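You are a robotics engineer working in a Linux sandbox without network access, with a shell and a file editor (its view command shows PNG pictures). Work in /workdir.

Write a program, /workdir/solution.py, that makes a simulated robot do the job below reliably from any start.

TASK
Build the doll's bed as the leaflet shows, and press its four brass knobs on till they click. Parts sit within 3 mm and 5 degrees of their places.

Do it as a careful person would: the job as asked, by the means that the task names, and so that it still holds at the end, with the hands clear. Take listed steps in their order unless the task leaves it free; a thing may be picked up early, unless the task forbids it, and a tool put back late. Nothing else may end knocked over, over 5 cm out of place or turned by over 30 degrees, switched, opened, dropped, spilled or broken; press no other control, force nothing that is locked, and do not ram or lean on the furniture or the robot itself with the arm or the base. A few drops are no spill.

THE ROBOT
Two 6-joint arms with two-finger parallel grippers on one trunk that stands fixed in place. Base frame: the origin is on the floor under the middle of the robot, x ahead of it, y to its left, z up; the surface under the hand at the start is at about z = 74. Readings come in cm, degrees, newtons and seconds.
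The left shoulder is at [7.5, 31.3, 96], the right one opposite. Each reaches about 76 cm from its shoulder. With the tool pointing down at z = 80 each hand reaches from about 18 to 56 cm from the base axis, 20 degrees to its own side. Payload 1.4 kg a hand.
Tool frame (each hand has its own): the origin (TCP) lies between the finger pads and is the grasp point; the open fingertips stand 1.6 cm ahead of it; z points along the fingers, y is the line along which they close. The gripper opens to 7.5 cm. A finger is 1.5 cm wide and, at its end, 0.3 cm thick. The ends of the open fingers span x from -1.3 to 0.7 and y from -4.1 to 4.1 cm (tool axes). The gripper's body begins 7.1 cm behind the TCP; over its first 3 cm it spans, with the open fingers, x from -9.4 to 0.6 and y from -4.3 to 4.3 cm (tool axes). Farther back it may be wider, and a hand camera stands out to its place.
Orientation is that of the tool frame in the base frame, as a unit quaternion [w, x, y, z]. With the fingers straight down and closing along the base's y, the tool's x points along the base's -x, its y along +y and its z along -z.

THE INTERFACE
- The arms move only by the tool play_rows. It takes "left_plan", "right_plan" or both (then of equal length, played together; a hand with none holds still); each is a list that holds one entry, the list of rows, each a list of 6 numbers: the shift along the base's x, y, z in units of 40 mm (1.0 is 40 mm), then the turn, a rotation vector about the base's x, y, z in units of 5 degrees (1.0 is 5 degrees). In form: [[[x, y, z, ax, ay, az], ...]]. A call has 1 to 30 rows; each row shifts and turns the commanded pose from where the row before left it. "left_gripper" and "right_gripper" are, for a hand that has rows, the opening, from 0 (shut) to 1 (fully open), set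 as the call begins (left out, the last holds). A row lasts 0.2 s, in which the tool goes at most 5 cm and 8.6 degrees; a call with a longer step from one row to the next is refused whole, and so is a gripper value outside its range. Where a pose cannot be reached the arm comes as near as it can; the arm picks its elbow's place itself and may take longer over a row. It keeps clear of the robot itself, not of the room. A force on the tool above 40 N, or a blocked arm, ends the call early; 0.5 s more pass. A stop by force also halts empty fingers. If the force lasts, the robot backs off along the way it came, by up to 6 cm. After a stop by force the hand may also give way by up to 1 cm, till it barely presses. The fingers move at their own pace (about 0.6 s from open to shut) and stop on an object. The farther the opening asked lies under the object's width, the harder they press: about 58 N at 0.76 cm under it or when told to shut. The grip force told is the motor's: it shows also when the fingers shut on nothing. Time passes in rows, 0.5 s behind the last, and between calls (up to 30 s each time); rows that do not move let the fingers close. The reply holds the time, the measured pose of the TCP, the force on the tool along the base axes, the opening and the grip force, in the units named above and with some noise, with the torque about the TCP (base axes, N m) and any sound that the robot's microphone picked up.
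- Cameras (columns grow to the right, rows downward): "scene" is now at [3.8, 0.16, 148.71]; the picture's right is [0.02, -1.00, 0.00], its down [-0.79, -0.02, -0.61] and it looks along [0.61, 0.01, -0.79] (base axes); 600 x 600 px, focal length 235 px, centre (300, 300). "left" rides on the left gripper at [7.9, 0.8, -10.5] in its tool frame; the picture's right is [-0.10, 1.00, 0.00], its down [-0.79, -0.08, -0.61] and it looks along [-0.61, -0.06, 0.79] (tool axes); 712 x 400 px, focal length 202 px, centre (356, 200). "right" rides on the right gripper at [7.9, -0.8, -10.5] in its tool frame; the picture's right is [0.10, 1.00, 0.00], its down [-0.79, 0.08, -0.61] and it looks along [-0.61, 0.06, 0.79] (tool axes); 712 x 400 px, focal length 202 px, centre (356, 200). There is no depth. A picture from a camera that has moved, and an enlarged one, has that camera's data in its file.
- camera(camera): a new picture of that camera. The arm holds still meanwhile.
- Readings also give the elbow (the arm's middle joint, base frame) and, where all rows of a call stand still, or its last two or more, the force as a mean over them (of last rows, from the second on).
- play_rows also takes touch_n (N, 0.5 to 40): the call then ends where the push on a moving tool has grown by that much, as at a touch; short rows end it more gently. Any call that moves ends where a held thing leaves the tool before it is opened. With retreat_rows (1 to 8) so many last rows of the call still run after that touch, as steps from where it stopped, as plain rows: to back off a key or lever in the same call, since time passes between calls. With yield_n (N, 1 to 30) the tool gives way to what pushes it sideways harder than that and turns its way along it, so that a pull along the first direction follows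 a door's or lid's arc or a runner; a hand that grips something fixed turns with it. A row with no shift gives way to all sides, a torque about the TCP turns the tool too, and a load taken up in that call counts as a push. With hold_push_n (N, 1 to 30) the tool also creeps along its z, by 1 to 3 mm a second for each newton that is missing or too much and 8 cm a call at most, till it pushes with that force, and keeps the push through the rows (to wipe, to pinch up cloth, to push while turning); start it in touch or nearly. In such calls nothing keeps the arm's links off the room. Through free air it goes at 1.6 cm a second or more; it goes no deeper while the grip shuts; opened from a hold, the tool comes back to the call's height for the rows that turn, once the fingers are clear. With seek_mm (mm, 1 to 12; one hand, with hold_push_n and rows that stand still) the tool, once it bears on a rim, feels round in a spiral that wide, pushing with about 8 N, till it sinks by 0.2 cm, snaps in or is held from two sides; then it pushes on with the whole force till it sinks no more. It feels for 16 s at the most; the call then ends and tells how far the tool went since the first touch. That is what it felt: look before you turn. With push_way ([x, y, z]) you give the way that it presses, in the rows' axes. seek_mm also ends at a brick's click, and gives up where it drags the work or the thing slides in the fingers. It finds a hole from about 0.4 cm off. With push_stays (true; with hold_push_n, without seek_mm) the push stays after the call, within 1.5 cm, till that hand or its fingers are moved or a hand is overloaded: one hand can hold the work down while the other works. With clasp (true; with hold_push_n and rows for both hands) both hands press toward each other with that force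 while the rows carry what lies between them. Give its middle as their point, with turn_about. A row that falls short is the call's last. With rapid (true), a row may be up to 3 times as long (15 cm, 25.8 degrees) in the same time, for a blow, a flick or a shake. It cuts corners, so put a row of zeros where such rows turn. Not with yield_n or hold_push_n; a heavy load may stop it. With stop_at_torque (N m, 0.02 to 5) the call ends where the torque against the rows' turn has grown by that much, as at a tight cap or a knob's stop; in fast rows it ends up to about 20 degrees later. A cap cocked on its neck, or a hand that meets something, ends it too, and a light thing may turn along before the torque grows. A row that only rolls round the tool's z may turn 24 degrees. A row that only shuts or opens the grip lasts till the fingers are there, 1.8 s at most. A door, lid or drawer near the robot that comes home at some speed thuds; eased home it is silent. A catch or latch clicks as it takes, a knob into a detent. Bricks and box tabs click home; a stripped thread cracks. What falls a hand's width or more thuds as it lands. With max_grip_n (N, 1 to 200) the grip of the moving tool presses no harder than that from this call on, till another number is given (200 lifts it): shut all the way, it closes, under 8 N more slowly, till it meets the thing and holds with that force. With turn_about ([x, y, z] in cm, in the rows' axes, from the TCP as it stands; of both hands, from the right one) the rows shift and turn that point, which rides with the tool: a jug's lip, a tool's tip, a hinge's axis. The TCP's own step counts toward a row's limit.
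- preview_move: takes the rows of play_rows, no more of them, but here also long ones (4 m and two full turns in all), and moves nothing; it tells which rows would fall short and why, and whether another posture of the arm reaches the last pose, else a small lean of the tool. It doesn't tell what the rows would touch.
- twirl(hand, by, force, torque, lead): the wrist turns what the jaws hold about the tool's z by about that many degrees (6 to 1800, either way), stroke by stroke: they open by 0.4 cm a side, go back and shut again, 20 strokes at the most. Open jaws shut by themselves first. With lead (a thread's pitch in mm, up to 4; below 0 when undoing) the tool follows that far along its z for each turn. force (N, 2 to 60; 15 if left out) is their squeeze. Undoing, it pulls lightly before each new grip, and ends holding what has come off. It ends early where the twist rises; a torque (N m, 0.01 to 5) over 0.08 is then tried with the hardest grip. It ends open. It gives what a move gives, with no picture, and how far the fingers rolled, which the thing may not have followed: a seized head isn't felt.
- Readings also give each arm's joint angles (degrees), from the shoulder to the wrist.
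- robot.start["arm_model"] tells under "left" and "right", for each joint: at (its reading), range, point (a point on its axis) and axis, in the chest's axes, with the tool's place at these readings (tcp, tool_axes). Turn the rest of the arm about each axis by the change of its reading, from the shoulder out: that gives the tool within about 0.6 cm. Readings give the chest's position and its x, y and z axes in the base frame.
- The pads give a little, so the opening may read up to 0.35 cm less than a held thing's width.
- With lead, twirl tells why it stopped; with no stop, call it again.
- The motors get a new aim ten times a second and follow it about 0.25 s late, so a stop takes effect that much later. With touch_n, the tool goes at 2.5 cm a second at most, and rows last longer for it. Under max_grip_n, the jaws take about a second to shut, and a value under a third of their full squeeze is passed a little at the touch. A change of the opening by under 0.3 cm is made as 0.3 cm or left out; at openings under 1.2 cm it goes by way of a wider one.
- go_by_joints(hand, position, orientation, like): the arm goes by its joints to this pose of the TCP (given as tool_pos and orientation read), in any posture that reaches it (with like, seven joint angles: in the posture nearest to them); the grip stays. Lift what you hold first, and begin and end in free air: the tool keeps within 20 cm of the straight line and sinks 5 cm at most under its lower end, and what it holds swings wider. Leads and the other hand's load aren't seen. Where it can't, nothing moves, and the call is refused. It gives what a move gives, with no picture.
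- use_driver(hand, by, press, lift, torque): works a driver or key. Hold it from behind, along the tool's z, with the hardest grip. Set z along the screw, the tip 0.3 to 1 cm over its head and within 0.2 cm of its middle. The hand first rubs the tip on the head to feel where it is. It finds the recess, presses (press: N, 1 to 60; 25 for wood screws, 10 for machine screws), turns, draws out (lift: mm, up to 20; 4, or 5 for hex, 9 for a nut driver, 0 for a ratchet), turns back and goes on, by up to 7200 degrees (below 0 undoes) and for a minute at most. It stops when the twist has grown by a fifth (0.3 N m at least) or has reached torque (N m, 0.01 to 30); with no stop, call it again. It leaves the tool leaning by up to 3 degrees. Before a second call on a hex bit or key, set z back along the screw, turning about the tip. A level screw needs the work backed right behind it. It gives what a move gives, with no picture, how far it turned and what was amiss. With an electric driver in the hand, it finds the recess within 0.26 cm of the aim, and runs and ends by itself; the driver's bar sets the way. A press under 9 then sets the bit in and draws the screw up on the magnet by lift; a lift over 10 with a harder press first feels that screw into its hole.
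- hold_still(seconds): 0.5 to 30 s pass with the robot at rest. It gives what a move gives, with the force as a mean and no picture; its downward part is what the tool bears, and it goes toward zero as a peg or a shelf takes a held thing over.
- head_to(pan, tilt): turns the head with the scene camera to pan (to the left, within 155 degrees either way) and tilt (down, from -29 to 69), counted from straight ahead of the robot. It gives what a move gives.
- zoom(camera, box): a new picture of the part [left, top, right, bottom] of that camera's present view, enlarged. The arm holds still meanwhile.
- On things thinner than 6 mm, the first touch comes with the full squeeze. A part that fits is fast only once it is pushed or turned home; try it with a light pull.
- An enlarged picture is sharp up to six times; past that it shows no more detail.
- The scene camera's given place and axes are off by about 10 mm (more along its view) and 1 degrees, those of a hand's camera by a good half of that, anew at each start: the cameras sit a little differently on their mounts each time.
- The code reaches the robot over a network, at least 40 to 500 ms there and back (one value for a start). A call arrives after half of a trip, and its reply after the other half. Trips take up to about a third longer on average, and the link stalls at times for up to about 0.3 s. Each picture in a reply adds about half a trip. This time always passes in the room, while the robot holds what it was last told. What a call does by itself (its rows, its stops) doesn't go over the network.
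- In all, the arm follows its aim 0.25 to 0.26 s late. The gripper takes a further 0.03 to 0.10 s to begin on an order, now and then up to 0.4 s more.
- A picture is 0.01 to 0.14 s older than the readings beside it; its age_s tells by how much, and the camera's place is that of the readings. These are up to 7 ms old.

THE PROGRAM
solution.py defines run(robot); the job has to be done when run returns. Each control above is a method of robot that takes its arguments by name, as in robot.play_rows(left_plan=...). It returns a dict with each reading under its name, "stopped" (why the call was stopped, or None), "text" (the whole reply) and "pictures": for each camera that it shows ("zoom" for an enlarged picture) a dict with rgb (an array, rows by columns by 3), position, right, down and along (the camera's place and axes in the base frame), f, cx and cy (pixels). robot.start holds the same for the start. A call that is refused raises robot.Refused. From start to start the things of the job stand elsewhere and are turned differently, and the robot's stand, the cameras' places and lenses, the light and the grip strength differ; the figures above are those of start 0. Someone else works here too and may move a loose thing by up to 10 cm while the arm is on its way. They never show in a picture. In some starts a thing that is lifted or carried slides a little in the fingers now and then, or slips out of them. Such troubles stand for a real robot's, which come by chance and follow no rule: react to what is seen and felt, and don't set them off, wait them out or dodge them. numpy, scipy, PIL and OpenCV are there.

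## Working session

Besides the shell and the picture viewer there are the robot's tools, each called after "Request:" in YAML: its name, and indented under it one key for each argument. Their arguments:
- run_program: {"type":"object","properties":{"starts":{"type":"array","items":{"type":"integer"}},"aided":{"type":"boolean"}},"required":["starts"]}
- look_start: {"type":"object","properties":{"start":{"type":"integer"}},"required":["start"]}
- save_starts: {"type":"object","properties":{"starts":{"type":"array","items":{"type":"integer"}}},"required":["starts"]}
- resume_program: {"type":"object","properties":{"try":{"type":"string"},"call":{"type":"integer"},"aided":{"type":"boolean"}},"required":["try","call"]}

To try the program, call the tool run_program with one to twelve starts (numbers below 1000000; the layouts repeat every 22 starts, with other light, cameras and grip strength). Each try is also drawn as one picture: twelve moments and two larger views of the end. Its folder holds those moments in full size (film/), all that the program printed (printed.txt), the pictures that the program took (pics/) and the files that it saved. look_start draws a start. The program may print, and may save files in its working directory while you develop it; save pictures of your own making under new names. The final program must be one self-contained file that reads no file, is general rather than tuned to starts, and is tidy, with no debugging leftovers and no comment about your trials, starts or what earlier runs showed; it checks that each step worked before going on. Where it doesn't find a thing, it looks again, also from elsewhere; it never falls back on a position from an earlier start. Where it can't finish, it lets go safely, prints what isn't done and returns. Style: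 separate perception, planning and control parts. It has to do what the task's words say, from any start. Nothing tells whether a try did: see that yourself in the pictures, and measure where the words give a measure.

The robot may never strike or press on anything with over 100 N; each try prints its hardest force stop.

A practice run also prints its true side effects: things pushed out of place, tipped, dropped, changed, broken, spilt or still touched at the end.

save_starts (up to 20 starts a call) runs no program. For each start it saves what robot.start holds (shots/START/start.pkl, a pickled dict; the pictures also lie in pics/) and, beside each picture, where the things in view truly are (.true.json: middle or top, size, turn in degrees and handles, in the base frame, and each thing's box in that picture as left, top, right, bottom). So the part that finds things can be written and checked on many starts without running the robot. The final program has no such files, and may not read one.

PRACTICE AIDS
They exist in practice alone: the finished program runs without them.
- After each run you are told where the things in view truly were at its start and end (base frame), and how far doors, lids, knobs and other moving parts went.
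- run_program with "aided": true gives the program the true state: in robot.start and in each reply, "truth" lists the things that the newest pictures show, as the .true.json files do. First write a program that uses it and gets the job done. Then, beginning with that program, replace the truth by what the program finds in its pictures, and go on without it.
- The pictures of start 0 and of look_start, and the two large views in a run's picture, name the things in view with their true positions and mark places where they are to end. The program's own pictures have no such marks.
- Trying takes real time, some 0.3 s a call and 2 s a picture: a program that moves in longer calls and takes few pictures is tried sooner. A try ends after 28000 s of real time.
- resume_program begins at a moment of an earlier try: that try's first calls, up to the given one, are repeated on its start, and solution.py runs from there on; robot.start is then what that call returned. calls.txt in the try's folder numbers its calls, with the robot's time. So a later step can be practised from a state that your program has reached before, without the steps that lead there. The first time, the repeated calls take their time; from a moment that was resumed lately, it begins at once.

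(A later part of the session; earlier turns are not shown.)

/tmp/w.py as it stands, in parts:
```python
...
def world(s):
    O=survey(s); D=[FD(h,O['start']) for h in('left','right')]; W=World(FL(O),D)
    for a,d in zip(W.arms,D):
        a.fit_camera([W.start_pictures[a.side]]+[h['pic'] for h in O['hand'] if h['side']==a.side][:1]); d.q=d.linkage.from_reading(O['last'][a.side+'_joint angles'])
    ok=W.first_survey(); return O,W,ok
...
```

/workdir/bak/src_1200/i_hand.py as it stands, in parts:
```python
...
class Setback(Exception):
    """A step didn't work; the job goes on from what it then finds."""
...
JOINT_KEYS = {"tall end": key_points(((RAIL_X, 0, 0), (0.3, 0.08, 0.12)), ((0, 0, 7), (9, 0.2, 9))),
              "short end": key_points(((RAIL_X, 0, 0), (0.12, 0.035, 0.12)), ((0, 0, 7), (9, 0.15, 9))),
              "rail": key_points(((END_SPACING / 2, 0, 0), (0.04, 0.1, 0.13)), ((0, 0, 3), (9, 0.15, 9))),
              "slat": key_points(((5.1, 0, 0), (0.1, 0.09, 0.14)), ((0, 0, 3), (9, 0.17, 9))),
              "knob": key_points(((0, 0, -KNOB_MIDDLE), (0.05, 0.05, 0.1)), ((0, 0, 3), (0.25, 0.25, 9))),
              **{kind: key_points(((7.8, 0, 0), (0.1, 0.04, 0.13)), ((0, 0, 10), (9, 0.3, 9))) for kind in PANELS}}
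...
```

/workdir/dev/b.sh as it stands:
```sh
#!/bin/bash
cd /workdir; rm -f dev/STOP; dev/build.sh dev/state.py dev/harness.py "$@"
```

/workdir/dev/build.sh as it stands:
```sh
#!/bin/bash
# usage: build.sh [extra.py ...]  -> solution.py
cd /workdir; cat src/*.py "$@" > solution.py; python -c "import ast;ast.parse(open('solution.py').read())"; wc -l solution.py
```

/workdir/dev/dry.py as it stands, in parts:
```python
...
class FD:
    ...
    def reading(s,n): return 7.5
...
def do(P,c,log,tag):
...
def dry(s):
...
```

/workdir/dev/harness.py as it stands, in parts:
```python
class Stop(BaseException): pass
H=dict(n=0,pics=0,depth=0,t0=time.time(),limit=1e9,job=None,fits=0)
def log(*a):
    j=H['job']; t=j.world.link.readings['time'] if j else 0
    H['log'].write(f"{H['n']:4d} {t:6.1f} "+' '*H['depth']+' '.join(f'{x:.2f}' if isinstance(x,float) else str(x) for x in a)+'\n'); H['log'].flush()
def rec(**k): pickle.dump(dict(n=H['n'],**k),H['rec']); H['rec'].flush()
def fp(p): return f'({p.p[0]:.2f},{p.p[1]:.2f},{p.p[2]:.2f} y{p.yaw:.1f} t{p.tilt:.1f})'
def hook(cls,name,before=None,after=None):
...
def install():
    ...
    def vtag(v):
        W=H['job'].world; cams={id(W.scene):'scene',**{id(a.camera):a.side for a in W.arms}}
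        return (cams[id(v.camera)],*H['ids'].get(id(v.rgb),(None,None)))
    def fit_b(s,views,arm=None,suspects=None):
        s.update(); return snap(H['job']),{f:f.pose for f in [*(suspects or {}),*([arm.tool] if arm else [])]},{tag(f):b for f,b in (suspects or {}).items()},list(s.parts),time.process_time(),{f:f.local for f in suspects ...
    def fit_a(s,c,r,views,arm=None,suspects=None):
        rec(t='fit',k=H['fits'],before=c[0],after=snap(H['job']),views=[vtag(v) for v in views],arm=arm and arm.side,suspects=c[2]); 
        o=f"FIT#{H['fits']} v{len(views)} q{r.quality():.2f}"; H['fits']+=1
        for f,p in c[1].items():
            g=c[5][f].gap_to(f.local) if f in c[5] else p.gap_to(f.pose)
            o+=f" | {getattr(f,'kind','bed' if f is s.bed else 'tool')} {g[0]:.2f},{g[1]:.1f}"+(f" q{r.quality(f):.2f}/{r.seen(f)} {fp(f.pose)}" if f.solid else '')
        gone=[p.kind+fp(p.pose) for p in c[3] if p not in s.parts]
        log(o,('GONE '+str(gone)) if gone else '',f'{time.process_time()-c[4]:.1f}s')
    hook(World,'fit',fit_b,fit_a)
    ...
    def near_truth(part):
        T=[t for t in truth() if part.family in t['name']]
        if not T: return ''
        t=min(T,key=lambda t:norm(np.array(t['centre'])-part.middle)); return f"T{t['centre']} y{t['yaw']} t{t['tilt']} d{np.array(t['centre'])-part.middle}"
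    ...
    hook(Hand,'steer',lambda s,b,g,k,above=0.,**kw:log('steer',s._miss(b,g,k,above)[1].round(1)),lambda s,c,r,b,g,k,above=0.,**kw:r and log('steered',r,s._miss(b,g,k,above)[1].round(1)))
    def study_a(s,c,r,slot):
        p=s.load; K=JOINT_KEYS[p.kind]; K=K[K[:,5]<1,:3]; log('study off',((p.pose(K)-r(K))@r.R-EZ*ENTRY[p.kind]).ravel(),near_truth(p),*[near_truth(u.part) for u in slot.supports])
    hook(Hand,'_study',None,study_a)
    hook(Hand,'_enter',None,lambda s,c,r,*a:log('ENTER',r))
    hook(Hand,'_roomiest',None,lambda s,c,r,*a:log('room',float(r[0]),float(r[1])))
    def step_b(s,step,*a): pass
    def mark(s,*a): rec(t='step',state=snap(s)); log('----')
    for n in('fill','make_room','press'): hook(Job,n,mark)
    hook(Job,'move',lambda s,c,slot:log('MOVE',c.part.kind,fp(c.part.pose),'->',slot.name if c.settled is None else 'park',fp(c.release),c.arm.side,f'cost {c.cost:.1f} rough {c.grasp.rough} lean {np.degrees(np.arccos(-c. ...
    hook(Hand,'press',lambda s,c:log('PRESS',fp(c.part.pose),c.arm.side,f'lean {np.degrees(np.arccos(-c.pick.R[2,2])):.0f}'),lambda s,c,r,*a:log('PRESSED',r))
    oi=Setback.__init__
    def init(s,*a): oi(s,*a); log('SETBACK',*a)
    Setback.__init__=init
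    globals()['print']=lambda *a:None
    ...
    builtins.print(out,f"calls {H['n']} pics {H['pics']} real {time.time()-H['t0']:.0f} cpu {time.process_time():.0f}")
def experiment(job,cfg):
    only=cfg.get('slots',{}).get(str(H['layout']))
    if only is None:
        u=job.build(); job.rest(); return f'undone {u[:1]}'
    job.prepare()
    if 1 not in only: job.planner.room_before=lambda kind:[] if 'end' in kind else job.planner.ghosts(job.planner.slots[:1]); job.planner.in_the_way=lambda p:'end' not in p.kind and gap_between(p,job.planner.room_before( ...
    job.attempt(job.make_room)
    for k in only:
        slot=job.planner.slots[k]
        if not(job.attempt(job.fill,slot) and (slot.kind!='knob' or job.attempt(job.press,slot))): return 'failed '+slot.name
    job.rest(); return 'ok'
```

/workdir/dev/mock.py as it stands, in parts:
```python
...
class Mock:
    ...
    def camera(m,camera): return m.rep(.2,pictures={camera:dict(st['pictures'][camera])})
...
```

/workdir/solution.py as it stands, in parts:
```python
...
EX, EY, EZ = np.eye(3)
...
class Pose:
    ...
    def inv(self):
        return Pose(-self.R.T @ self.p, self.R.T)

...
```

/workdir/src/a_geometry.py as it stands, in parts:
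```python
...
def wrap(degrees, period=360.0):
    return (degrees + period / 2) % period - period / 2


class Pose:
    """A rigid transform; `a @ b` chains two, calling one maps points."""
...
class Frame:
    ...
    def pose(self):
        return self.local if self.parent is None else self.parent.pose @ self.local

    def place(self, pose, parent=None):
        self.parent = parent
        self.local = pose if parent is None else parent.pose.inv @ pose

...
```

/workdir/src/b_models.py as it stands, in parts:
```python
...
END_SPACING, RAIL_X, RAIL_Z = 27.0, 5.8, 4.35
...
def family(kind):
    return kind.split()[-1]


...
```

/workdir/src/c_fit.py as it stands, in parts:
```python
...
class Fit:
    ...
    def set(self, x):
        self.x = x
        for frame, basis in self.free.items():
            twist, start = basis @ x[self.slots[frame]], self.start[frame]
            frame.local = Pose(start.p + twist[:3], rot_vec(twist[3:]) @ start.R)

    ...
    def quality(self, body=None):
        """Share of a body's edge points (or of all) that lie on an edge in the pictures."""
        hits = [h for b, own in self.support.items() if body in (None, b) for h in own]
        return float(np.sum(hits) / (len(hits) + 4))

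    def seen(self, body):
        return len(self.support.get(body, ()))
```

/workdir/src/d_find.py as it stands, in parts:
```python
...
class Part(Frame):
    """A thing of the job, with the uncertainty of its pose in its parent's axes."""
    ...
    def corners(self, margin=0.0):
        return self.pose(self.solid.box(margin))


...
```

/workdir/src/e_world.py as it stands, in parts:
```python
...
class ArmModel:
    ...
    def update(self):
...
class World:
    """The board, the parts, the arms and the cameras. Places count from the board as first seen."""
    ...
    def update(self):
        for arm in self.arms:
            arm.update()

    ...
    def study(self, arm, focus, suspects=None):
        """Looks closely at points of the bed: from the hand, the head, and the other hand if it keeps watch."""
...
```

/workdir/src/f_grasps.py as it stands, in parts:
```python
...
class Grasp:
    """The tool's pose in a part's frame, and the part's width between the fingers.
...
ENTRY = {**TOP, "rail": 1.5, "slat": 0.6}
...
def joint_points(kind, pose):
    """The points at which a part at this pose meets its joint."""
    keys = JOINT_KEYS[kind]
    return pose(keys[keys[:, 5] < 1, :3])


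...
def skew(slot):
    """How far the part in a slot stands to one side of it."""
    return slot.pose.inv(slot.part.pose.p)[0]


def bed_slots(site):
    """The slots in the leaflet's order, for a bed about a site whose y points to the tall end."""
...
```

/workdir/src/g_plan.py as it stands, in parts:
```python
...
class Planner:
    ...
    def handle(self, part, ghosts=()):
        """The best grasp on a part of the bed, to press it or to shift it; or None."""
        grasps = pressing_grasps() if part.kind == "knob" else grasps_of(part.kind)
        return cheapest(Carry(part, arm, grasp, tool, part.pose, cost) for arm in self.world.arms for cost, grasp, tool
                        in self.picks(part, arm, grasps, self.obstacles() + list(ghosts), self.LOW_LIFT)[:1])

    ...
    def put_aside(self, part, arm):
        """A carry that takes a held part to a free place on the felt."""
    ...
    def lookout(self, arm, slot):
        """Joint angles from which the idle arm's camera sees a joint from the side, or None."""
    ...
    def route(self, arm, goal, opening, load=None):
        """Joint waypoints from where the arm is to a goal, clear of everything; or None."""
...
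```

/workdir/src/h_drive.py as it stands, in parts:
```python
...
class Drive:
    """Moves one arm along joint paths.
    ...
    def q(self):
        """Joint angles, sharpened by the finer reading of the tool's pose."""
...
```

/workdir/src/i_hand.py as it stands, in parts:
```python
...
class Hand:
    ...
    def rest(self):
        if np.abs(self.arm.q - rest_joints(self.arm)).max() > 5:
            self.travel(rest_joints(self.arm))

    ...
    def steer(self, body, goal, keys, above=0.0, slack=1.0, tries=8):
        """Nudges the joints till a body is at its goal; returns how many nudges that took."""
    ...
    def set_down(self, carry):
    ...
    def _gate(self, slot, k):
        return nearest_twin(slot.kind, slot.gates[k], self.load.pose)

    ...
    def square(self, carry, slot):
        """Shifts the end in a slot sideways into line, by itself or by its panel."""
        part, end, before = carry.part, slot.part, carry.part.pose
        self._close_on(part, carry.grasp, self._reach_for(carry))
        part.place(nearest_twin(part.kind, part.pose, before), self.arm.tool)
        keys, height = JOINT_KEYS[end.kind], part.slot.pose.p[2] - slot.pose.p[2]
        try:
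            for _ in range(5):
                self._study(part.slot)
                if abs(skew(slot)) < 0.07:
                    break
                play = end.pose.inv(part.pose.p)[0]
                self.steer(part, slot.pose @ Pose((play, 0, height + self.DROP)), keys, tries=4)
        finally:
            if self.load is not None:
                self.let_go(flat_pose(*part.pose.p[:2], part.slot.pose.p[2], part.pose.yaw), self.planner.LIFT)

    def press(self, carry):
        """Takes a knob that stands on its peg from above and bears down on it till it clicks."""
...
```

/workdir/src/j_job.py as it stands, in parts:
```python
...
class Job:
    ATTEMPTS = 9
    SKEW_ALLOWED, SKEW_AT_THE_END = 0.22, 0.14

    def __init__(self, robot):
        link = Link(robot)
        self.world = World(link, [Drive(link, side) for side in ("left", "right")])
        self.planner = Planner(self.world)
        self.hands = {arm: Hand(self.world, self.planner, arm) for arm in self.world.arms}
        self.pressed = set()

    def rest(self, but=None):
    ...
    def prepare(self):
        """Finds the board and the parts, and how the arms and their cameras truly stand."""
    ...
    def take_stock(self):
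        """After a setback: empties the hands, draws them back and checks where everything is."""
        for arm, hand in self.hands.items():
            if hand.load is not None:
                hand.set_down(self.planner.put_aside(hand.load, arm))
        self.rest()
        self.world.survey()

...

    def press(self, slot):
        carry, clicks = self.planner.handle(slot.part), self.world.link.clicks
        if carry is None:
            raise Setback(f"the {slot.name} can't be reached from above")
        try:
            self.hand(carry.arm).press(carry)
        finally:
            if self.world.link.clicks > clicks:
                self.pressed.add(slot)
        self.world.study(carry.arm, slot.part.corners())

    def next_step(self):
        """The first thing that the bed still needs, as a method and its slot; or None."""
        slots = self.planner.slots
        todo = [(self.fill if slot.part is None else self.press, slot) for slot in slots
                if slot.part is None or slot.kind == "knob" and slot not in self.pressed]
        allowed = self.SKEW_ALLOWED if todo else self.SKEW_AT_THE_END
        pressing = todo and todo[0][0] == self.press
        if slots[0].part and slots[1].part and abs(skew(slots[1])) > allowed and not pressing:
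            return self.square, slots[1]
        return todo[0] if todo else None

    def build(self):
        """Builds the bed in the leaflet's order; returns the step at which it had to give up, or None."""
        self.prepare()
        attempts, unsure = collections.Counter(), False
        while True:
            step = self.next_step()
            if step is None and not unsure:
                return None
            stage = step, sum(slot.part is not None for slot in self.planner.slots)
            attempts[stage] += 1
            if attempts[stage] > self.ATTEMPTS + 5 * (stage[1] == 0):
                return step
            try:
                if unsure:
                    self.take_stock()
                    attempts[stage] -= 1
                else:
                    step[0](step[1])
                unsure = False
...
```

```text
        h='left' if 'left_plan' in k else 'right'; rows=k[h+'_plan'][0]; assert len(rows)<=30
        for r in np.array(rows):
            assert norm(r[:3])*4<=5 and norm(r[3:])*5<=8.6,r
            m.to(h,Pose(m.cmd[h].p+r[:3]*4,rot_vec(np.radians(r[3:]*5))@m.cmd[h].R))
        if h+'_gripper' in k: m.r[h+'_width']=k[h+'_gripper']*7.5 or m.width
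        return m.rep(.2*len(rows)+.7,text='click' if np.abs(m.q[h]-m.last).max()>5 and m.pressing else '')
    def camera(m,camera): return m.rep(.2,pictures={camera:dict(st['pictures'][camera])})
    def zoom(m,camera,box):
        p=dict(st['pictures'][camera]); H_,W_=p['rgb'].shape[:2]; assert 0<=box[0]<box[2]<=W_ and 0<=box[1]<box[3]<=H_,box
        z=W_/(box[2]-box[0]); p.update(f=p['f']*z,cx=(p['cx']-box[0])*z,cy=(p['cy']-box[1])*z); return m.rep(.2,pictures={'zoom':p})
M=Mock(); M.pressing=False; M.last=np.zeros(6)
Fit.quality=lambda s,b=None:1.; Fit.search=lambda s,**k:1.
def refine(s,r=None): s.covariance=np.eye(len(s.x))*.1; return s
Fit.refine=refine; Finder.identify=Finder.weigh=lambda s,k,p,*a:(1.,p); Finder.find=lambda *a,**k:[]; G['felt_colour']=lambda *a:np.zeros(3)
def first_survey(W):
    T=D.true_world(s); W.board.local=Pose(T.board.pose.p,T.board.pose.R); W.parts=[Part(p.kind,Pose(p.pose.p,p.pose.R)) for p in T.parts]; W.holder=Part('holder',Pose(T.holder.pose.p,T.holder.pose.R)); return True
World.first_survey=first_survey; World.survey=lambda W:None
oc=Hand._close_on
def cl(h,part,grasp,pick): M.width=grasp.width; oc(h,part,grasp,pick)
Hand._close_on=cl
def bd(h): return True
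Hand._bear_down=bd
G['run'](M)
import sys; sys.path.insert(0,'/workdir/dev')
from env import *
exec(open('/workdir/dev/state.py').read())
class Run:
    def __init__(s,name):
        s.d='/workdir/runs/'+name; s.st=pickle.load(open(s.d+'/start.pkl','rb')); s.R=records(s.d); s.job=Job(FakeRobot(s.st)); s.W=s.job.world
        s.files=[f for f in sorted(glob.glob(s.d+'/pics/*.png'),key=lambda f:int(os.path.basename(f).split('_')[0])) if not os.path.basename(f).startswith('000')]
        s.cams={'scene':s.W.scene,**{a.side:a.camera for a in s.W.arms}}; s.fits={r['k']:r for r in s.R if r['t']=='fit'}
    def view(s,cam,i,meta=None): return View({**load_pic(s.files[i]),**(meta or {})},s.cams[cam])
    def at(s,k,when='before'):
        r=s.fits[k]; restore(s.job,r[when]); W=s.W; arm={a.side:a for a in W.arms}.get(r['arm'])
        return [s.view(*v) for v in r['views'] if v[1] is not None],arm,{(W.bed if t=='bed' else W.parts[t]):b for t,b in r['suspects'].items() if t is not None and when=='before'}
    def draw(s,V,scale=1): return [overlay(v,s.W.things+[s.W.board],s.W.screens,4,scale) for v in V]
if __name__=='__main__':
    r=Run(sys.argv[1]); ims=[]
    for k in sys.argv[2:]:
        k,*sel=k.split(':'); V,a,S=r.at(int(k.rstrip('b')),'before' if k[-1]=='b' else 'after'); ims+=r.draw([V[int(i)] for i in sel] if sel else V)
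    sheet(ims,2 if len(ims)!=3 else 3,'/tmp/l.png')
import sys; sys.path.insert(0,'/workdir/dev')
from svy import *
class FD:
    def __init__(s,side,st): s.side=side; s.linkage=Linkage(st['arm_model'][side],st['chest position']); s.q=np.array([5*np.sign(s.linkage.base[1]),-35,85,75,0,0.])
    def reading(s,n): return 7.5
class FL:
    def __init__(s,st): s.readings=dict(st)
def true_world(s):
    st=pickle.load(open(f'/workdir/shots/{s}/start.pkl','rb')); W=World(FL(st),[FD(h,st) for h in('left','right')])
    T=truth_list(s,survey(s)) if s in SURV else truth_all(s); rng=np.random.default_rng(s)
    for t in T:
        k=KIND.get(t['name']); c=t['centre']
        if k is None: continue
        if k=='board': W.board.local=flat_pose(c[0],c[1],74.9,0); continue
        yaw=t['yaw']+(0 if k in('rail','slat') else 90)
        if k=='knob': R=rot(EZ,t['yaw'])@rot(EX,162 if t['tilt']>120 else 90)
        else: R=rot(EZ,yaw)@rot(EX,90 if t['tilt']>60 else 0)
        p=Part(k,resting(k,R,c[0],c[1],t['foot_top_z'][0] if k!='knob' else c[2]-(1.1 if t['tilt']<120 else 1.4)))
        if k=='tall end': p.local=flat_pose(*p.pose.p,0)
        if k=='holder': W.holder=p
        else: W.parts.append(p)
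    return W
def do(P,c,log,tag):
    W=P.world; a=c.arm
    for o in W.arms:
        if o is not a: o.drive.q=rest_joints(o)
    W.update()
    q=a.calibration.solve(c.pick.p+EZ*P.LIFT,c.pick.R); r1=P.route(a,P.vantage(a,c.pick.shifted(EZ*P.LIFT),c.grasp.span+2),c.grasp.span+2); a.drive.q=q; W.update()
    c.part.place(Pose(c.part.pose.p+EZ*P.LIFT,c.part.pose.R)); c.part.parent=a.tool; c.part.local=c.grasp.local.inv
    t=c.release@c.grasp.local; q=a.calibration.solve(t.p+EZ*(HOVER[c.part.kind] if c.settled is None else P.LIFT),t.R); r2=P.route(a,P.vantage(a,a.calibration.pose(q),c.grasp.width,c.part),c.grasp.width,c.part); a.drive.q=a.calibration.solve(t.p+EZ*P.LIFT,t.R); W.update()
    c.part.place(c.settled or c.release)
    ln=np.degrees(np.arccos(-t.R[2,2])); lp=np.degrees(np.arccos(-c.pick.R[2,2]))
    log.append(f"{tag}{a.side[0].upper()}{c.cost:.0f}"+'~'*c.grasp.rough+(f'<{lp:.0f}/{ln:.0f}>' if VERB else '')+('' if r1 else '!R1')+('' if r2 else '!R2'))
def desc(L): return str([(p.middle[:2].round().astype(int).tolist(),round(p.pose.yaw),round(p.pose.tilt)) for p in L])
def dry(s):
    W=true_world(s); P=Planner(W); t0=time.time(); P.choose_site(); log=[f'{s} b{W.board.pose.p[:2].round()} n{len(W.parts)} y{P.slots[0].pose.p[1]-13.5:.0f} {time.time()-t0:.0f}s']; n=0
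    for rounds in range(12):
        way=[p for p in W.loose() if P.in_the_way(p)]
        if not way: break
        c=next(filter(None,(P.next_carry([p],[sl for sl in P.slots if sl.kind==p.kind][-1],True) for p in way)),None)
        if not c: log.append('CANTCLEAR '+way[0].kind+desc(way)); break
        do(P,c,log,'c'+c.part.family[0]); n+=1
    for sl in P.slots:
        for k in range(4):
            L=W.loose(sl.kind)
            if not L: break
            c=P.next_carry(L,sl)
            if not c: log.append('FAIL '+sl.name+desc(L)); break
            do(P,c,log,c.part.family[0] if c.settled is None else '_'); n+=1
            if c.settled is None:
                c.part.local=sl.pose; c.part.built=True; sl.part=c.part
                if sl.kind=='knob': pr=P.press(c.part); log[-1]+=f'/{pr.cost:.0f}' if pr else 'NOPRESS'
                break
        else: log.append('LOOP '+sl.name+desc(L))
    print(' '.join(log),f'= {n} {time.time()-t0:.0f}s'); return W,P
VERB=0
if __name__=='__main__':
    for s in ([int(a) for a in sys.argv[1:]] or range(20)): dry(s)
```

```bash
cd /workdir && python - <<'EOF'
def sub(path, old, new, count=1):
    s=open(path).read(); assert old in s,(path,old[:60]); open(path,'w').write(s.replace(old,new,count))
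sub('src/i_hand.py','''                self.steer(part, slot.pose @ Pose((play, 0, height + self.DROP)), keys, tries=4)
''','''                self.steer(part, slot.pose @ Pose((play, 0, height + self.DROP)), keys, tries=4)
                end.local = end.local @ Pose(EX * (end.pose.inv(part.pose.p)[0] - play))
''')
s=open('src/j_job.py').read()
a=s.index('    def press(self, slot):')
s=s[:a]+'''    def press(self, slot):
        carry, clicks = self.planner.handle(slot.part), self.world.link.clicks
        self.presses[slot] += 1
        if carry is None:
            raise Setback(f"the {slot.name} can't be reached from above")
        try:
            self.hand(carry.arm).press(carry)
        finally:
            if self.world.link.clicks > clicks:
                self.clicked.add(slot)
        self.world.study(carry.arm, slot.part.corners())

    def next_step(self):
        """The first thing that the bed still needs, as a method and a slot; or None."""
        slots = self.planner.slots
        empty = [slot for slot in slots if slot.part is None]
        for slot in slots:
            if slot.kind == "knob" and slot.part and slot not in self.clicked and self.presses[slot] < self.PRESSES:
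                return self.press, slot
        if slots[0].part and slots[1].part and abs(skew(slots[1])) > (self.SKEW if empty else self.LAST_SKEW):
            return self.square, slots[1]
        return (self.fill, empty[0]) if empty else None

    def build(self):
        """Builds the bed in the leaflet's order, till it is done or a step has failed too often."""
        self.prepare()
        setbacks, tries, unsure = collections.Counter(), collections.Counter(), False
        while unsure or self.next_step():
            stage = sum(slot.part is not None for slot in self.planner.slots)
            tries[stage] += 1
            if setbacks[stage] > self.SETBACKS or tries[stage] > self.TRIES:
                return
            try:
                if unsure:
                    self.take_stock()
                else:
                    step, slot = self.next_step()
                    step(slot)
                unsure = False
            except Setback as setback:
                print(f"Setback: {setback}.")
                setbacks[stage] += 1
                unsure = True

    def undone(self):
        """What the bed still lacks, in words."""
        slots = self.planner.slots
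        if not slots:
            return ["nothing is built"]
        lacks = [f"the {slot.name} isn't in" for slot in slots if slot.part is None]
        lacks += [f"the {slot.name} hasn't clicked" for slot in slots
                  if slot.kind == "knob" and slot.part and slot not in self.clicked]
        askew = slots[0].part and slots[1].part and abs(skew(slots[1])) > 0.3
        return lacks + ["the bed is askew"] * bool(askew)

    def withdraw(self):
        """Leaves the hands empty and clear of the bed, as far as that can be done."""
        for hand in self.hands.values():
            try:
                if hand.load is not None:
                    hand.set_down(self.planner.put_aside(hand.load, hand.arm))
                hand.rest()
            except Setback as setback:
                print(f"Setback: {setback}.")


def run(robot):
    job = Job(robot)
    try:
        job.build()
    except Setback as setback:
        print(f"Setback: {setback}.")
    job.withdraw()
    lacks = job.undone()
    print("Not done: " + "; ".join(lacks) + "." if lacks else "The bed is built and all four knobs have clicked.")
'''
s=s.replace('''    ATTEMPTS = 9
    SKEW_ALLOWED, SKEW_AT_THE_END = 0.22, 0.14
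''','''    SETBACKS, TRIES, PRESSES = 7, 24, 3
    SKEW, LAST_SKEW = 0.22, 0.14
''').replace("self.pressed = set()","self.presses, self.clicked = collections.Counter(), set()")
open('src/j_job.py','w').write(s)
EOF
cat > dev/state.py <<'EOF'
import pickle,time,traceback,os,json,glob
def _P(p): return (p.p.copy(),p.R.copy())
def snap(job):
    W=job.world; tags={id(W.bed):'bed',**{id(a.tool):a.side for a in W.arms},**{id(p):k for k,p in enumerate(W.parts)}}
    def part(p): return dict(kind=p.kind,local=_P(p.local),parent=tags.get(id(p.parent)),doubt=p.doubt)
    idx=lambda p: W.parts.index(p) if p in W.parts else None
    cams={id(W.scene):'scene',**{id(a.camera):a.side for a in W.arms}}
    S=job.planner.slots
    return dict(scene=_P(W.scene.local),board=_P(W.board.local),bed=_P(W.bed.local),felt={cams[id(k)]:v for k,v in W.felt.items()},
        readings={k:v for k,v in W.link.readings.items() if k not in('pictures','arm_model')},clicked=[S.index(s) for s in job.clicked],
        arms=[dict(cam=_P(a.camera.local),x=a.calibration.x.copy(),P=a.calibration.P.copy(),at=a.calibration.looked_at.copy(),aim=a.drive.aim.copy(),adrift=a.drive.adrift,lead={k:v.copy() for k,v in a.drive.lead.items()},
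                   load=idx(job.hands[a].load),grasp=job.hands[a].grasp and (_P(job.hands[a].grasp.local),job.hands[a].grasp.width)) for a in W.arms],
        parts=[part(p) for p in W.parts],holder=W.holder and part(W.holder),site=S and _P(S[0].pose@Pose((0,-END_SPACING/2,0))),slots=[idx(s.part) for s in S])
def restore(job,s,readings=True):
    W=job.world; cams={'scene':W.scene,**{a.side:a.camera for a in W.arms}}
    def part(d):
        p=Part(d['kind'],Pose(*d['local'])); p.doubt=d['doubt']; return p
    W.scene.local,W.board.local,W.bed.local=(Pose(*s[k]) for k in('scene','board','bed')); W.felt={cams[k]:v for k,v in s['felt'].items()}
    if readings: W.link.readings={**W.link.readings,**s['readings']}
    W.parts=[part(d) for d in s['parts']]; W.holder=s['holder'] and part(s['holder'])
    tags={'bed':W.bed,None:None,**{a.side:a.tool for a in W.arms},**dict(enumerate(W.parts))}
    for p,d in zip(W.parts,s['parts']): p.parent=tags[d['parent']]
    for a,d in zip(W.arms,s['arms']):
        a.camera.local=Pose(*d['cam']); c=a.calibration; c.x,c.P,c.looked_at=d['x'].copy(),d['P'].copy(),d['at'].copy(); a.drive.aim=d['aim']; a.drive.adrift=d.get('adrift',False); a.drive.lead={k:v.copy() for k,v in d['lead'].items()}
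        h=job.hands[a]; h.load=None if d['load'] is None else W.parts[d['load']]; h.grasp=d['grasp'] and Grasp(Pose(*d['grasp'][0]),d['grasp'][1],0)
    if s['site']:
        job.planner.slots=bed_slots(Pose(*s['site']))
        for sl,k in zip(job.planner.slots,s['slots']):
            if k is not None: sl.part=W.parts[k]; sl.part.slot=sl
        job.clicked={job.planner.slots[k] for k in s.get('clicked',[])}
    W.update()
class FakeRobot:
    Refused=RuntimeError
    def __init__(s,st): s.start=st
def records(d):
    out=[]
    with open(d+'/rec.pkl','rb') as f:
        while True:
            try: out.append(pickle.load(f))
            except Exception: return out
EOF
python - <<'EOF'
def sub(path, old, new, count=1):
    s=open(path).read(); assert old in s,(path,old[:60]); open(path,'w').write(s.replace(old,new,count))
P='/workdir/dev/harness.py'
sub(P,"def fit_b(s,views,arm=None,suspects=None):\n        s.update(); return snap(H['job']),{f:f.pose for f in [*(suspects or {}),*([arm.tool] if arm else [])]}","def fit_b(s,views,suspects=None):\n        s.update(); return snap(H['job']),{f:f.pose for f in [*(suspects or {}),*[a.tool for a in s.arms if any(v.camera is a.camera for v in views)]]}")
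sub(P,"def fit_a(s,c,r,views,arm=None,suspects=None):","def fit_a(s,c,r,views,suspects=None):")
sub(P,"arm=arm and arm.side,suspects=c[2]); ","arm=vtag(views[0])[0],suspects=c[2]); ")
sub(P,"""        gone=[p.kind+fp(p.pose) for p in c[3] if p not in s.parts]
        log(o,('GONE '+str(gone)) if gone else '',f'{time.process_time()-c[4]:.1f}s')""","""        poor=[f'{p.kind}{fp(p.pose)}q{r.quality(p):.2f}/{r.seen(p)}' for p in s.parts if r.seen(p)>=10 and r.quality(p)<.4]; S=H['job'].planner.slots
        if s.bed in (suspects or {}) and S[0].part: o+=' | T'+fp(S[0].part.pose)+(f' S{S[1].pose.inv(S[1].part.pose.p)[:2]} {wrap(S[1].part.pose.yaw-S[0].part.pose.yaw,180):.1f}' if S[1].part else '')
        log(o,('POOR '+str(poor)) if poor else '',f'{time.process_time()-c[4]:.1f}s')
    hook(World,'forget',lambda s,p:log('FORGET',p.kind,fp(p.pose)))
    hook(World,'survey',lambda s:log('SURVEY'))
    hook(Planner,'lookout',None,lambda s,c,r,*a:log('lookout',r))
    def play_a(s,c,r,aims,opening=None):
        if H.get('pressing') and opening is None and len(aims)<=3 and not H.get('infollow'): log('bear lead',s.aim-s.q,'dq',s.q-H['pressing'][0],'F',s.reading('contact_force'),r)
    hook(Drive,'play',None,play_a)
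    hook(Drive,'bearing_down',lambda s,q,n:(H.update(pressing=[q]),log('newtons',n)))
    hook(Drive,'grip',lambda s,o:H.update(pressing=None))""")
sub(P,"""        p=s.load; K=JOINT_KEYS[p.kind]; K=K[K[:,5]<1,:3]; log('study off',((p.pose(K)-r(K))@r.R-EZ*ENTRY[p.kind]).ravel(),near_truth(p),*[near_truth(u.part) for u in slot.supports])""",
"""        p=s.load; G=[s._gate(slot,k) for k in range(len(slot.gates))]; log('study off',*[((joint_points(p.kind,p.pose)-joint_points(p.kind,g))@g.R).ravel() for g in G],near_truth(p),*[near_truth(u.part) for u in slot.supports])""")
sub(P,"for n in('fill','make_room','press'): hook(Job,n,mark)","for n in('fill','square','press','take_stock'): hook(Job,n,lambda s,*a,n=n:(rec(t='step',state=snap(s)),log('----',n,*[x.name for x in a])))")
sub(P,"    def step_b(s,step,*a): pass\n    def mark(s,*a): rec(t='step',state=snap(s)); log('----')\n","")
sub(P,"lambda s,c,r,*a:log('PRESSED',r))","lambda s,c,r,*a:log('PRESSED',s.world.link.clicks))\n    hook(Hand,'square',lambda s,c,slot:log('SQUARE',c.part.kind,c.arm.side,float(skew(slot))))")
s=open(P).read(); a=s.index('def experiment(job,cfg):')
open(P,'w').write(s[:a]+'''def experiment(job,cfg):
    Job.SETBACKS=cfg.get('setbacks',Job.SETBACKS)
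    job.build(); job.withdraw(); return f'undone {job.undone()[:2]}'
''')
M='/workdir/dev/mock.py'
sub(M,"text='click' if np.abs(m.q[h]-m.last).max()>5 and m.pressing else ''","text='heard: snap' if m.pressing else ''")
sub(M,"""def bd(h): return True
Hand._bear_down=bd
""","""ob=Drive.bearing_down
def bd(d,q,n): M.pressing=n>12; return ob(d,q,n)*0
Drive.bearing_down=bd; og=Drive.grip
def gr(d,o): M.pressing=False; return og(d,o)
Drive.grip=gr; op=Hand.press
def pr(h,c): M.width=2.2; op(h,c)
Hand.press=pr; oc2=World.confirm
def cf(W,part,slot,arm):
    r=oc2(W,part,slot,arm)
    if slot.name in('slat 5','far knob of the short end') and r: e=H['job'].planner.slots[1].part; e.local=e.local@Pose((.3,0,0))
    return r
World.confirm=cf
""")
D='/workdir/dev/dry.py'
sub(D,"c.part.built=True; sl.part=c.part","c.part.slot=sl; sl.part=c.part")
sub(D,"pr=P.press(c.part)","pr=P.handle(c.part)")
sub(D,"    c.part.place(c.settled or c.release)\n","""    lo=''
    if slot is not None and c.settled is None and slot.kind!='tall end':
        qa=a.drive.q; a.drive.q=q; W.update(); o=[x for x in W.arms if x is not a][0]; ql=P.lookout(o,slot); lo='!L' if ql is None else '' if P.route(o,ql,7.5) else '!LR'; a.drive.q=qa; W.update()
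    c.part.place(c.settled or c.release)
""")
sub(D,"def do(P,c,log,tag):","def do(P,c,log,tag,slot=None):")
sub(D,"+('' if r2 else '!R2'))","+('' if r2 else '!R2')+lo)")
sub(D,"do(P,c,log,c.part.family[0] if c.settled is None else '_')","do(P,c,log,c.part.family[0] if c.settled is None else '_',sl)")
sub(D,"""                break
        else: log.append('LOOP""","""                if sl in P.slots[3:4]+P.slots[8:9]+P.slots[10:11]+P.slots[14:]: h=P.handle(P.slots[10].part or P.slots[1].part); log[-1]+=f'[sq{h.cost:.0f}]' if h else '[NOSQ]'
                break
        else: log.append('LOOP""")
EOF
echo '{}' > dev/cfg.json; dev/b.sh && time python dev/mock.py 4; grep -cE "" /tmp/mock/log.txt; grep -E "SETBACK|SQUARE|END|Error|lookout" /tmp/mock/log.txt | cut -c1-160 | head -40
```

```text
2833 solution.py
undone [] calls 782 pics 433 real 16 cpu 17
840
  70  124.7   lookout [  1.63  20.68 103.67  58.15  56.96  92.98]
 103  169.0   lookout [-9.51 29.15 90.35 46.22 55.81 72.9 ]
 157  222.0   lookout [ -28.45   -2.59  116.45   80.15  -45.34 -109.32]
 214  277.1   lookout [  4.68  21.4  100.25  65.51  56.71  98.55]
 248  304.2  SQUARE short end right 0.30
 290  368.7   lookout [-10.98  14.83 103.49  45.33  55.42  70.39]
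 331  413.7   lookout [-13.78   0.99 111.38  66.32 -46.99 -88.21]
 366  454.3   lookout [-33.59  -6.73 118.72  71.85 -46.88 -95.26]
 408  501.1   lookout [ -23.      7.01  105.09   76.38  -46.4  -101.65]
 445  544.4   lookout [ 11.79  -3.91 106.91  72.07  56.86  84.12]
 482  585.9   lookout [-17.06  13.04  93.19  49.45  53.3   60.6 ]
 533  655.6   lookout [ 8.89 13.36 86.73 70.6  56.5  78.87]
 601  745.6   lookout [-13.83  34.5   60.65  64.64  54.52  65.68]
 644  783.0  SQUARE short panel right 0.31
 685  837.0   lookout [ 10.69 -49.45 131.26  71.21  52.32  57.24]
 738  899.6   lookout [-31.14  24.69  81.77  50.36  53.67  62.01]
 782  945.1 END undone []
real	0m17.594s
user	0m16.826s
sys	0m0.667s
```

```bash
cd /workdir && cp -r src bak/src_1220 && wc -l src/*.py && cat dev/cfg.json && cat dev/b.sh && cat dev/harness.py && ls runs | tail -15 && nproc && free -g
```

```text
   263 src/a_geometry.py
   111 src/b_models.py
   212 src/b_robot.py
   299 src/c_fit.py
   265 src/d_find.py
   271 src/e_world.py
   201 src/f_grasps.py
   390 src/g_plan.py
   139 src/h_drive.py
   336 src/i_hand.py
   193 src/j_job.py
  2680 total
{}
#!/bin/bash
cd /workdir; rm -f dev/STOP; dev/build.sh dev/state.py dev/harness.py "$@"

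class Stop(BaseException): pass
H=dict(n=0,pics=0,depth=0,t0=time.time(),limit=1e9,job=None,fits=0)
def log(*a):
    j=H['job']; t=j.world.link.readings['time'] if j else 0
    H['log'].write(f"{H['n']:4d} {t:6.1f} "+' '*H['depth']+' '.join(f'{x:.2f}' if isinstance(x,float) else str(x) for x in a)+'\n'); H['log'].flush()
def rec(**k): pickle.dump(dict(n=H['n'],**k),H['rec']); H['rec'].flush()
def fp(p): return f'({p.p[0]:.2f},{p.p[1]:.2f},{p.p[2]:.2f} y{p.yaw:.1f} t{p.tilt:.1f})'
def hook(cls,name,before=None,after=None):
    old=getattr(cls,name)
    def new(self,*a,**k):
        c=before(self,*a,**k) if before else None
        H['depth']+=1
        try: r=old(self,*a,**k)
        finally: H['depth']-=1
        if after: after(self,c,r,*a,**k)
        return r
    setattr(cls,name,new)
def install():
    np.set_printoptions(precision=2,suppress=True,linewidth=250)
    H['log']=open('log.txt','w'); H['rec']=open('rec.pkl','wb')
    def call_b(s,name,**k):
        if s.readings['time']>H['limit'] or os.path.exists('/workdir/dev/STOP'): raise Stop()
    def call_a(s,c,r,name,**k):
        H['n']+=1
        odd=[l for l in r['text'].split('\n') if not l.startswith(('time','left_','right_','chest','head pan','left joints','right joints')) and l.strip()]
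        if name in('camera','zoom'):
            for p in r['pictures'].values(): p['rgb']=np.ascontiguousarray(p['rgb']); H.setdefault('ids',{})[id(p['rgb'])]=(H['pics'],{q:v for q,v in p.items() if q!='rgb'}); H['pics']+=1
            odd=[l for l in odd if 'ound' in l or 'hear' in l]
        if odd or r['stopped']: log('!!',name,r['stopped'],' | '.join(odd)[:300])
    hook(Link,'call',call_b,call_a)
    def fol_a(s,c,r,path,*a,**k):
        rec(t='move',side=s.side,q0=c[0],lead=c[1],goal=path[-1],prev=path[-3:],rows=len(path),q=s.q,F=s.reading('contact_force'),T=s.reading('wrist_torque'))
        log('mv',s.side[0],len(path),'d',path[-1]-c[0],'e',s.q-path[-1])
    hook(Drive,'follow',lambda s,*a,**k:(s.q,{w:v.copy() for w,v in s.lead.items()}),fol_a)
    hook(Drive,'grip',None,lambda s,c,r,o:log('grip',float(o),'->',s.reading('width')))
    def tag(f):
        W=H['job'].world
        return 'bed' if f is W.bed else W.parts.index(f) if f in W.parts else None
    def vtag(v):
        W=H['job'].world; cams={id(W.scene):'scene',**{id(a.camera):a.side for a in W.arms}}
        return (cams[id(v.camera)],*H['ids'].get(id(v.rgb),(None,None)))
    def fit_b(s,views,suspects=None):
        s.update(); return snap(H['job']),{f:f.pose for f in [*(suspects or {}),*[a.tool for a in s.arms if any(v.camera is a.camera for v in views)]]},{tag(f):b for f,b in (suspects or {}).items()},list(s.parts),time.process_time(),{f:f.local for f in suspects or {}}
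    def fit_a(s,c,r,views,suspects=None):
        rec(t='fit',k=H['fits'],before=c[0],after=snap(H['job']),views=[vtag(v) for v in views],arm=vtag(views[0])[0],suspects=c[2]); 
        o=f"FIT#{H['fits']} v{len(views)} q{r.quality():.2f}"; H['fits']+=1
        for f,p in c[1].items():
            g=c[5][f].gap_to(f.local) if f in c[5] else p.gap_to(f.pose)
            o+=f" | {getattr(f,'kind','bed' if f is s.bed else 'tool')} {g[0]:.2f},{g[1]:.1f}"+(f" q{r.quality(f):.2f}/{r.seen(f)} {fp(f.pose)}" if f.solid else '')
        poor=[f'{p.kind}{fp(p.pose)}q{r.quality(p):.2f}/{r.seen(p)}' for p in s.parts if r.seen(p)>=10 and r.quality(p)<.4]; S=H['job'].planner.slots
        if s.bed in (suspects or {}) and S[0].part: o+=' | T'+fp(S[0].part.pose)+(f' S{S[1].pose.inv(S[1].part.pose.p)[:2]} {wrap(S[1].part.pose.yaw-S[0].part.pose.yaw,180):.1f}' if S[1].part else '')
        log(o,('POOR '+str(poor)) if poor else '',f'{time.process_time()-c[4]:.1f}s')
    hook(World,'forget',lambda s,p:log('FORGET',p.kind,fp(p.pose)))
    hook(World,'survey',lambda s:log('SURVEY'))
    hook(Planner,'lookout',None,lambda s,c,r,*a:log('lookout',r))
    def play_a(s,c,r,aims,opening=None):
        if H.get('pressing') and opening is None and len(aims)<=3 and not H.get('infollow'): log('bear lead',s.aim-s.q,'dq',s.q-H['pressing'][0],'F',s.reading('contact_force'),r)
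    hook(Drive,'play',None,play_a)
    hook(Drive,'bearing_down',lambda s,q,n:(H.update(pressing=[q]),log('newtons',n)))
    hook(Drive,'grip',lambda s,o:H.update(pressing=None))
    hook(World,'fit',fit_b,fit_a)
    def truth(kind=None):
        T=H['job'].world.link.readings.get('truth') or []; T=T['things'] if isinstance(T,dict) else T
        return T
    def near_truth(part):
        T=[t for t in truth() if part.family in t['name']]
        if not T: return ''
        t=min(T,key=lambda t:norm(np.array(t['centre'])-part.middle)); return f"T{t['centre']} y{t['yaw']} t{t['tilt']} d{np.array(t['centre'])-part.middle}"
    H['near_truth']=near_truth
    def insp_a(s,c,r,part,arm):
        g=c.gap_to(nearest_twin(part.kind,part.pose,c)); log('inspect',r,part.kind,fp(part.pose),f'moved {g[0]:.2f},{g[1]:.0f}',near_truth(part)); rec(t='inspect',after=snap(H['job']),pics=H['pics'])
    hook(World,'inspect',lambda s,part,arm:part.pose,insp_a)
    hook(World,'confirm',None,lambda s,c,r,part,slot,arm:log('CONFIRM',r,slot.name,fp(part.pose),'slot',fp(slot.pose),near_truth(part)))
    hook(World,'find_missing',lambda s,*a,**k:list(s.parts),lambda s,c,r,*a,**k:len(c)!=len(s.parts) and log('found',[p.kind+fp(p.pose) for p in s.parts if p not in c]))
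    hook(Hand,'steer',lambda s,b,g,k,above=0.,**kw:log('steer',s._miss(b,g,k,above)[1].round(1)),lambda s,c,r,b,g,k,above=0.,**kw:r and log('steered',r,s._miss(b,g,k,above)[1].round(1)))
    def study_a(s,c,r,slot):
        p=s.load; G=[s._gate(slot,k) for k in range(len(slot.gates))]; log('study off',*[((joint_points(p.kind,p.pose)-joint_points(p.kind,g))@g.R).ravel() for g in G],near_truth(p),*[near_truth(u.part) for u in slot.supports])
    hook(Hand,'_study',None,study_a)
    hook(Hand,'_enter',None,lambda s,c,r,*a:log('ENTER',r))
    hook(Hand,'_roomiest',None,lambda s,c,r,*a:log('room',float(r[0]),float(r[1])))
    for n in('fill','square','press','take_stock'): hook(Job,n,lambda s,*a,n=n:(rec(t='step',state=snap(s)),log('----',n,*[x.name for x in a])))
    hook(Job,'move',lambda s,c,slot:log('MOVE',c.part.kind,fp(c.part.pose),'->',slot.name if c.settled is None else 'park',fp(c.release),c.arm.side,f'cost {c.cost:.1f} rough {c.grasp.rough} lean {np.degrees(np.arccos(-c.pick.R[2,2])):.0f}'))
    hook(Hand,'press',lambda s,c:log('PRESS',fp(c.part.pose),c.arm.side,f'lean {np.degrees(np.arccos(-c.pick.R[2,2])):.0f}'),lambda s,c,r,*a:log('PRESSED',s.world.link.clicks))
    hook(Hand,'square',lambda s,c,slot:log('SQUARE',c.part.kind,c.arm.side,float(skew(slot))))
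    oi=Setback.__init__
    def init(s,*a): oi(s,*a); log('SETBACK',*a)
    Setback.__init__=init
    globals()['print']=lambda *a:None
def layout_of(st):
    best=[]
    for k in range(20):
        d=json.load(open('/workdir/dev/layouts.json'))[str(k)]; best.append((norm(np.array(d)-np.r_[st['left_tool_pos'],st['right_tool_pos'],st['head pan, tilt']]),k))
    return min(best)
def run(robot):
    import builtins
    install(); cfg=json.load(open('/workdir/dev/cfg.json')); H['limit']=cfg.get('limit',1e9); out=''
    try:
        if cfg.get('resume'):
            d,n=cfg['resume']; d='/workdir/runs/'+d; st=pickle.load(open(d+'/start.pkl','rb')); now=dict(robot.start)
            job=Job(FakeRobot(st)); job.world.link.robot=robot; H['job']=job; H['n']=n
            restore(job,[r for r in records(d) if r['t']=='step' and r['n']==n][-1]['state']); job.prepare=lambda:None
        else:
            st=dict(robot.start); job=H['job']=Job(robot)
        pickle.dump(st,open('start.pkl','wb')); H['layout']=layout_of(st)[1]; log('cwd',os.getcwd(),layout_of(st))
        out=experiment(job,cfg)
    except Stop: out='stopped'
    except Exception: log(traceback.format_exc()); out=traceback.format_exc()[-200:]
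    rec(t='end',state=snap(H['job'])); log('END',out)
    builtins.print(out,f"calls {H['n']} pics {H['pics']} real {time.time()-H['t0']:.0f} cpu {time.process_time():.0f}")
def experiment(job,cfg):
    Job.SETBACKS=cfg.get('setbacks',Job.SETBACKS)
    job.build(); job.withdraw(); return f'undone {job.undone()[:2]}'
011_start6
011_start7
011_start8
012_start0
012_start1
012_start12
012_start14
012_start17
012_start2
012_start3
012_start4
012_start5
012_start7
012_start8
012_start9
2
               total        used        free      shared  buff/cache   available
Mem:               3           0           3           0           0           3
Swap:              0           0           0
```

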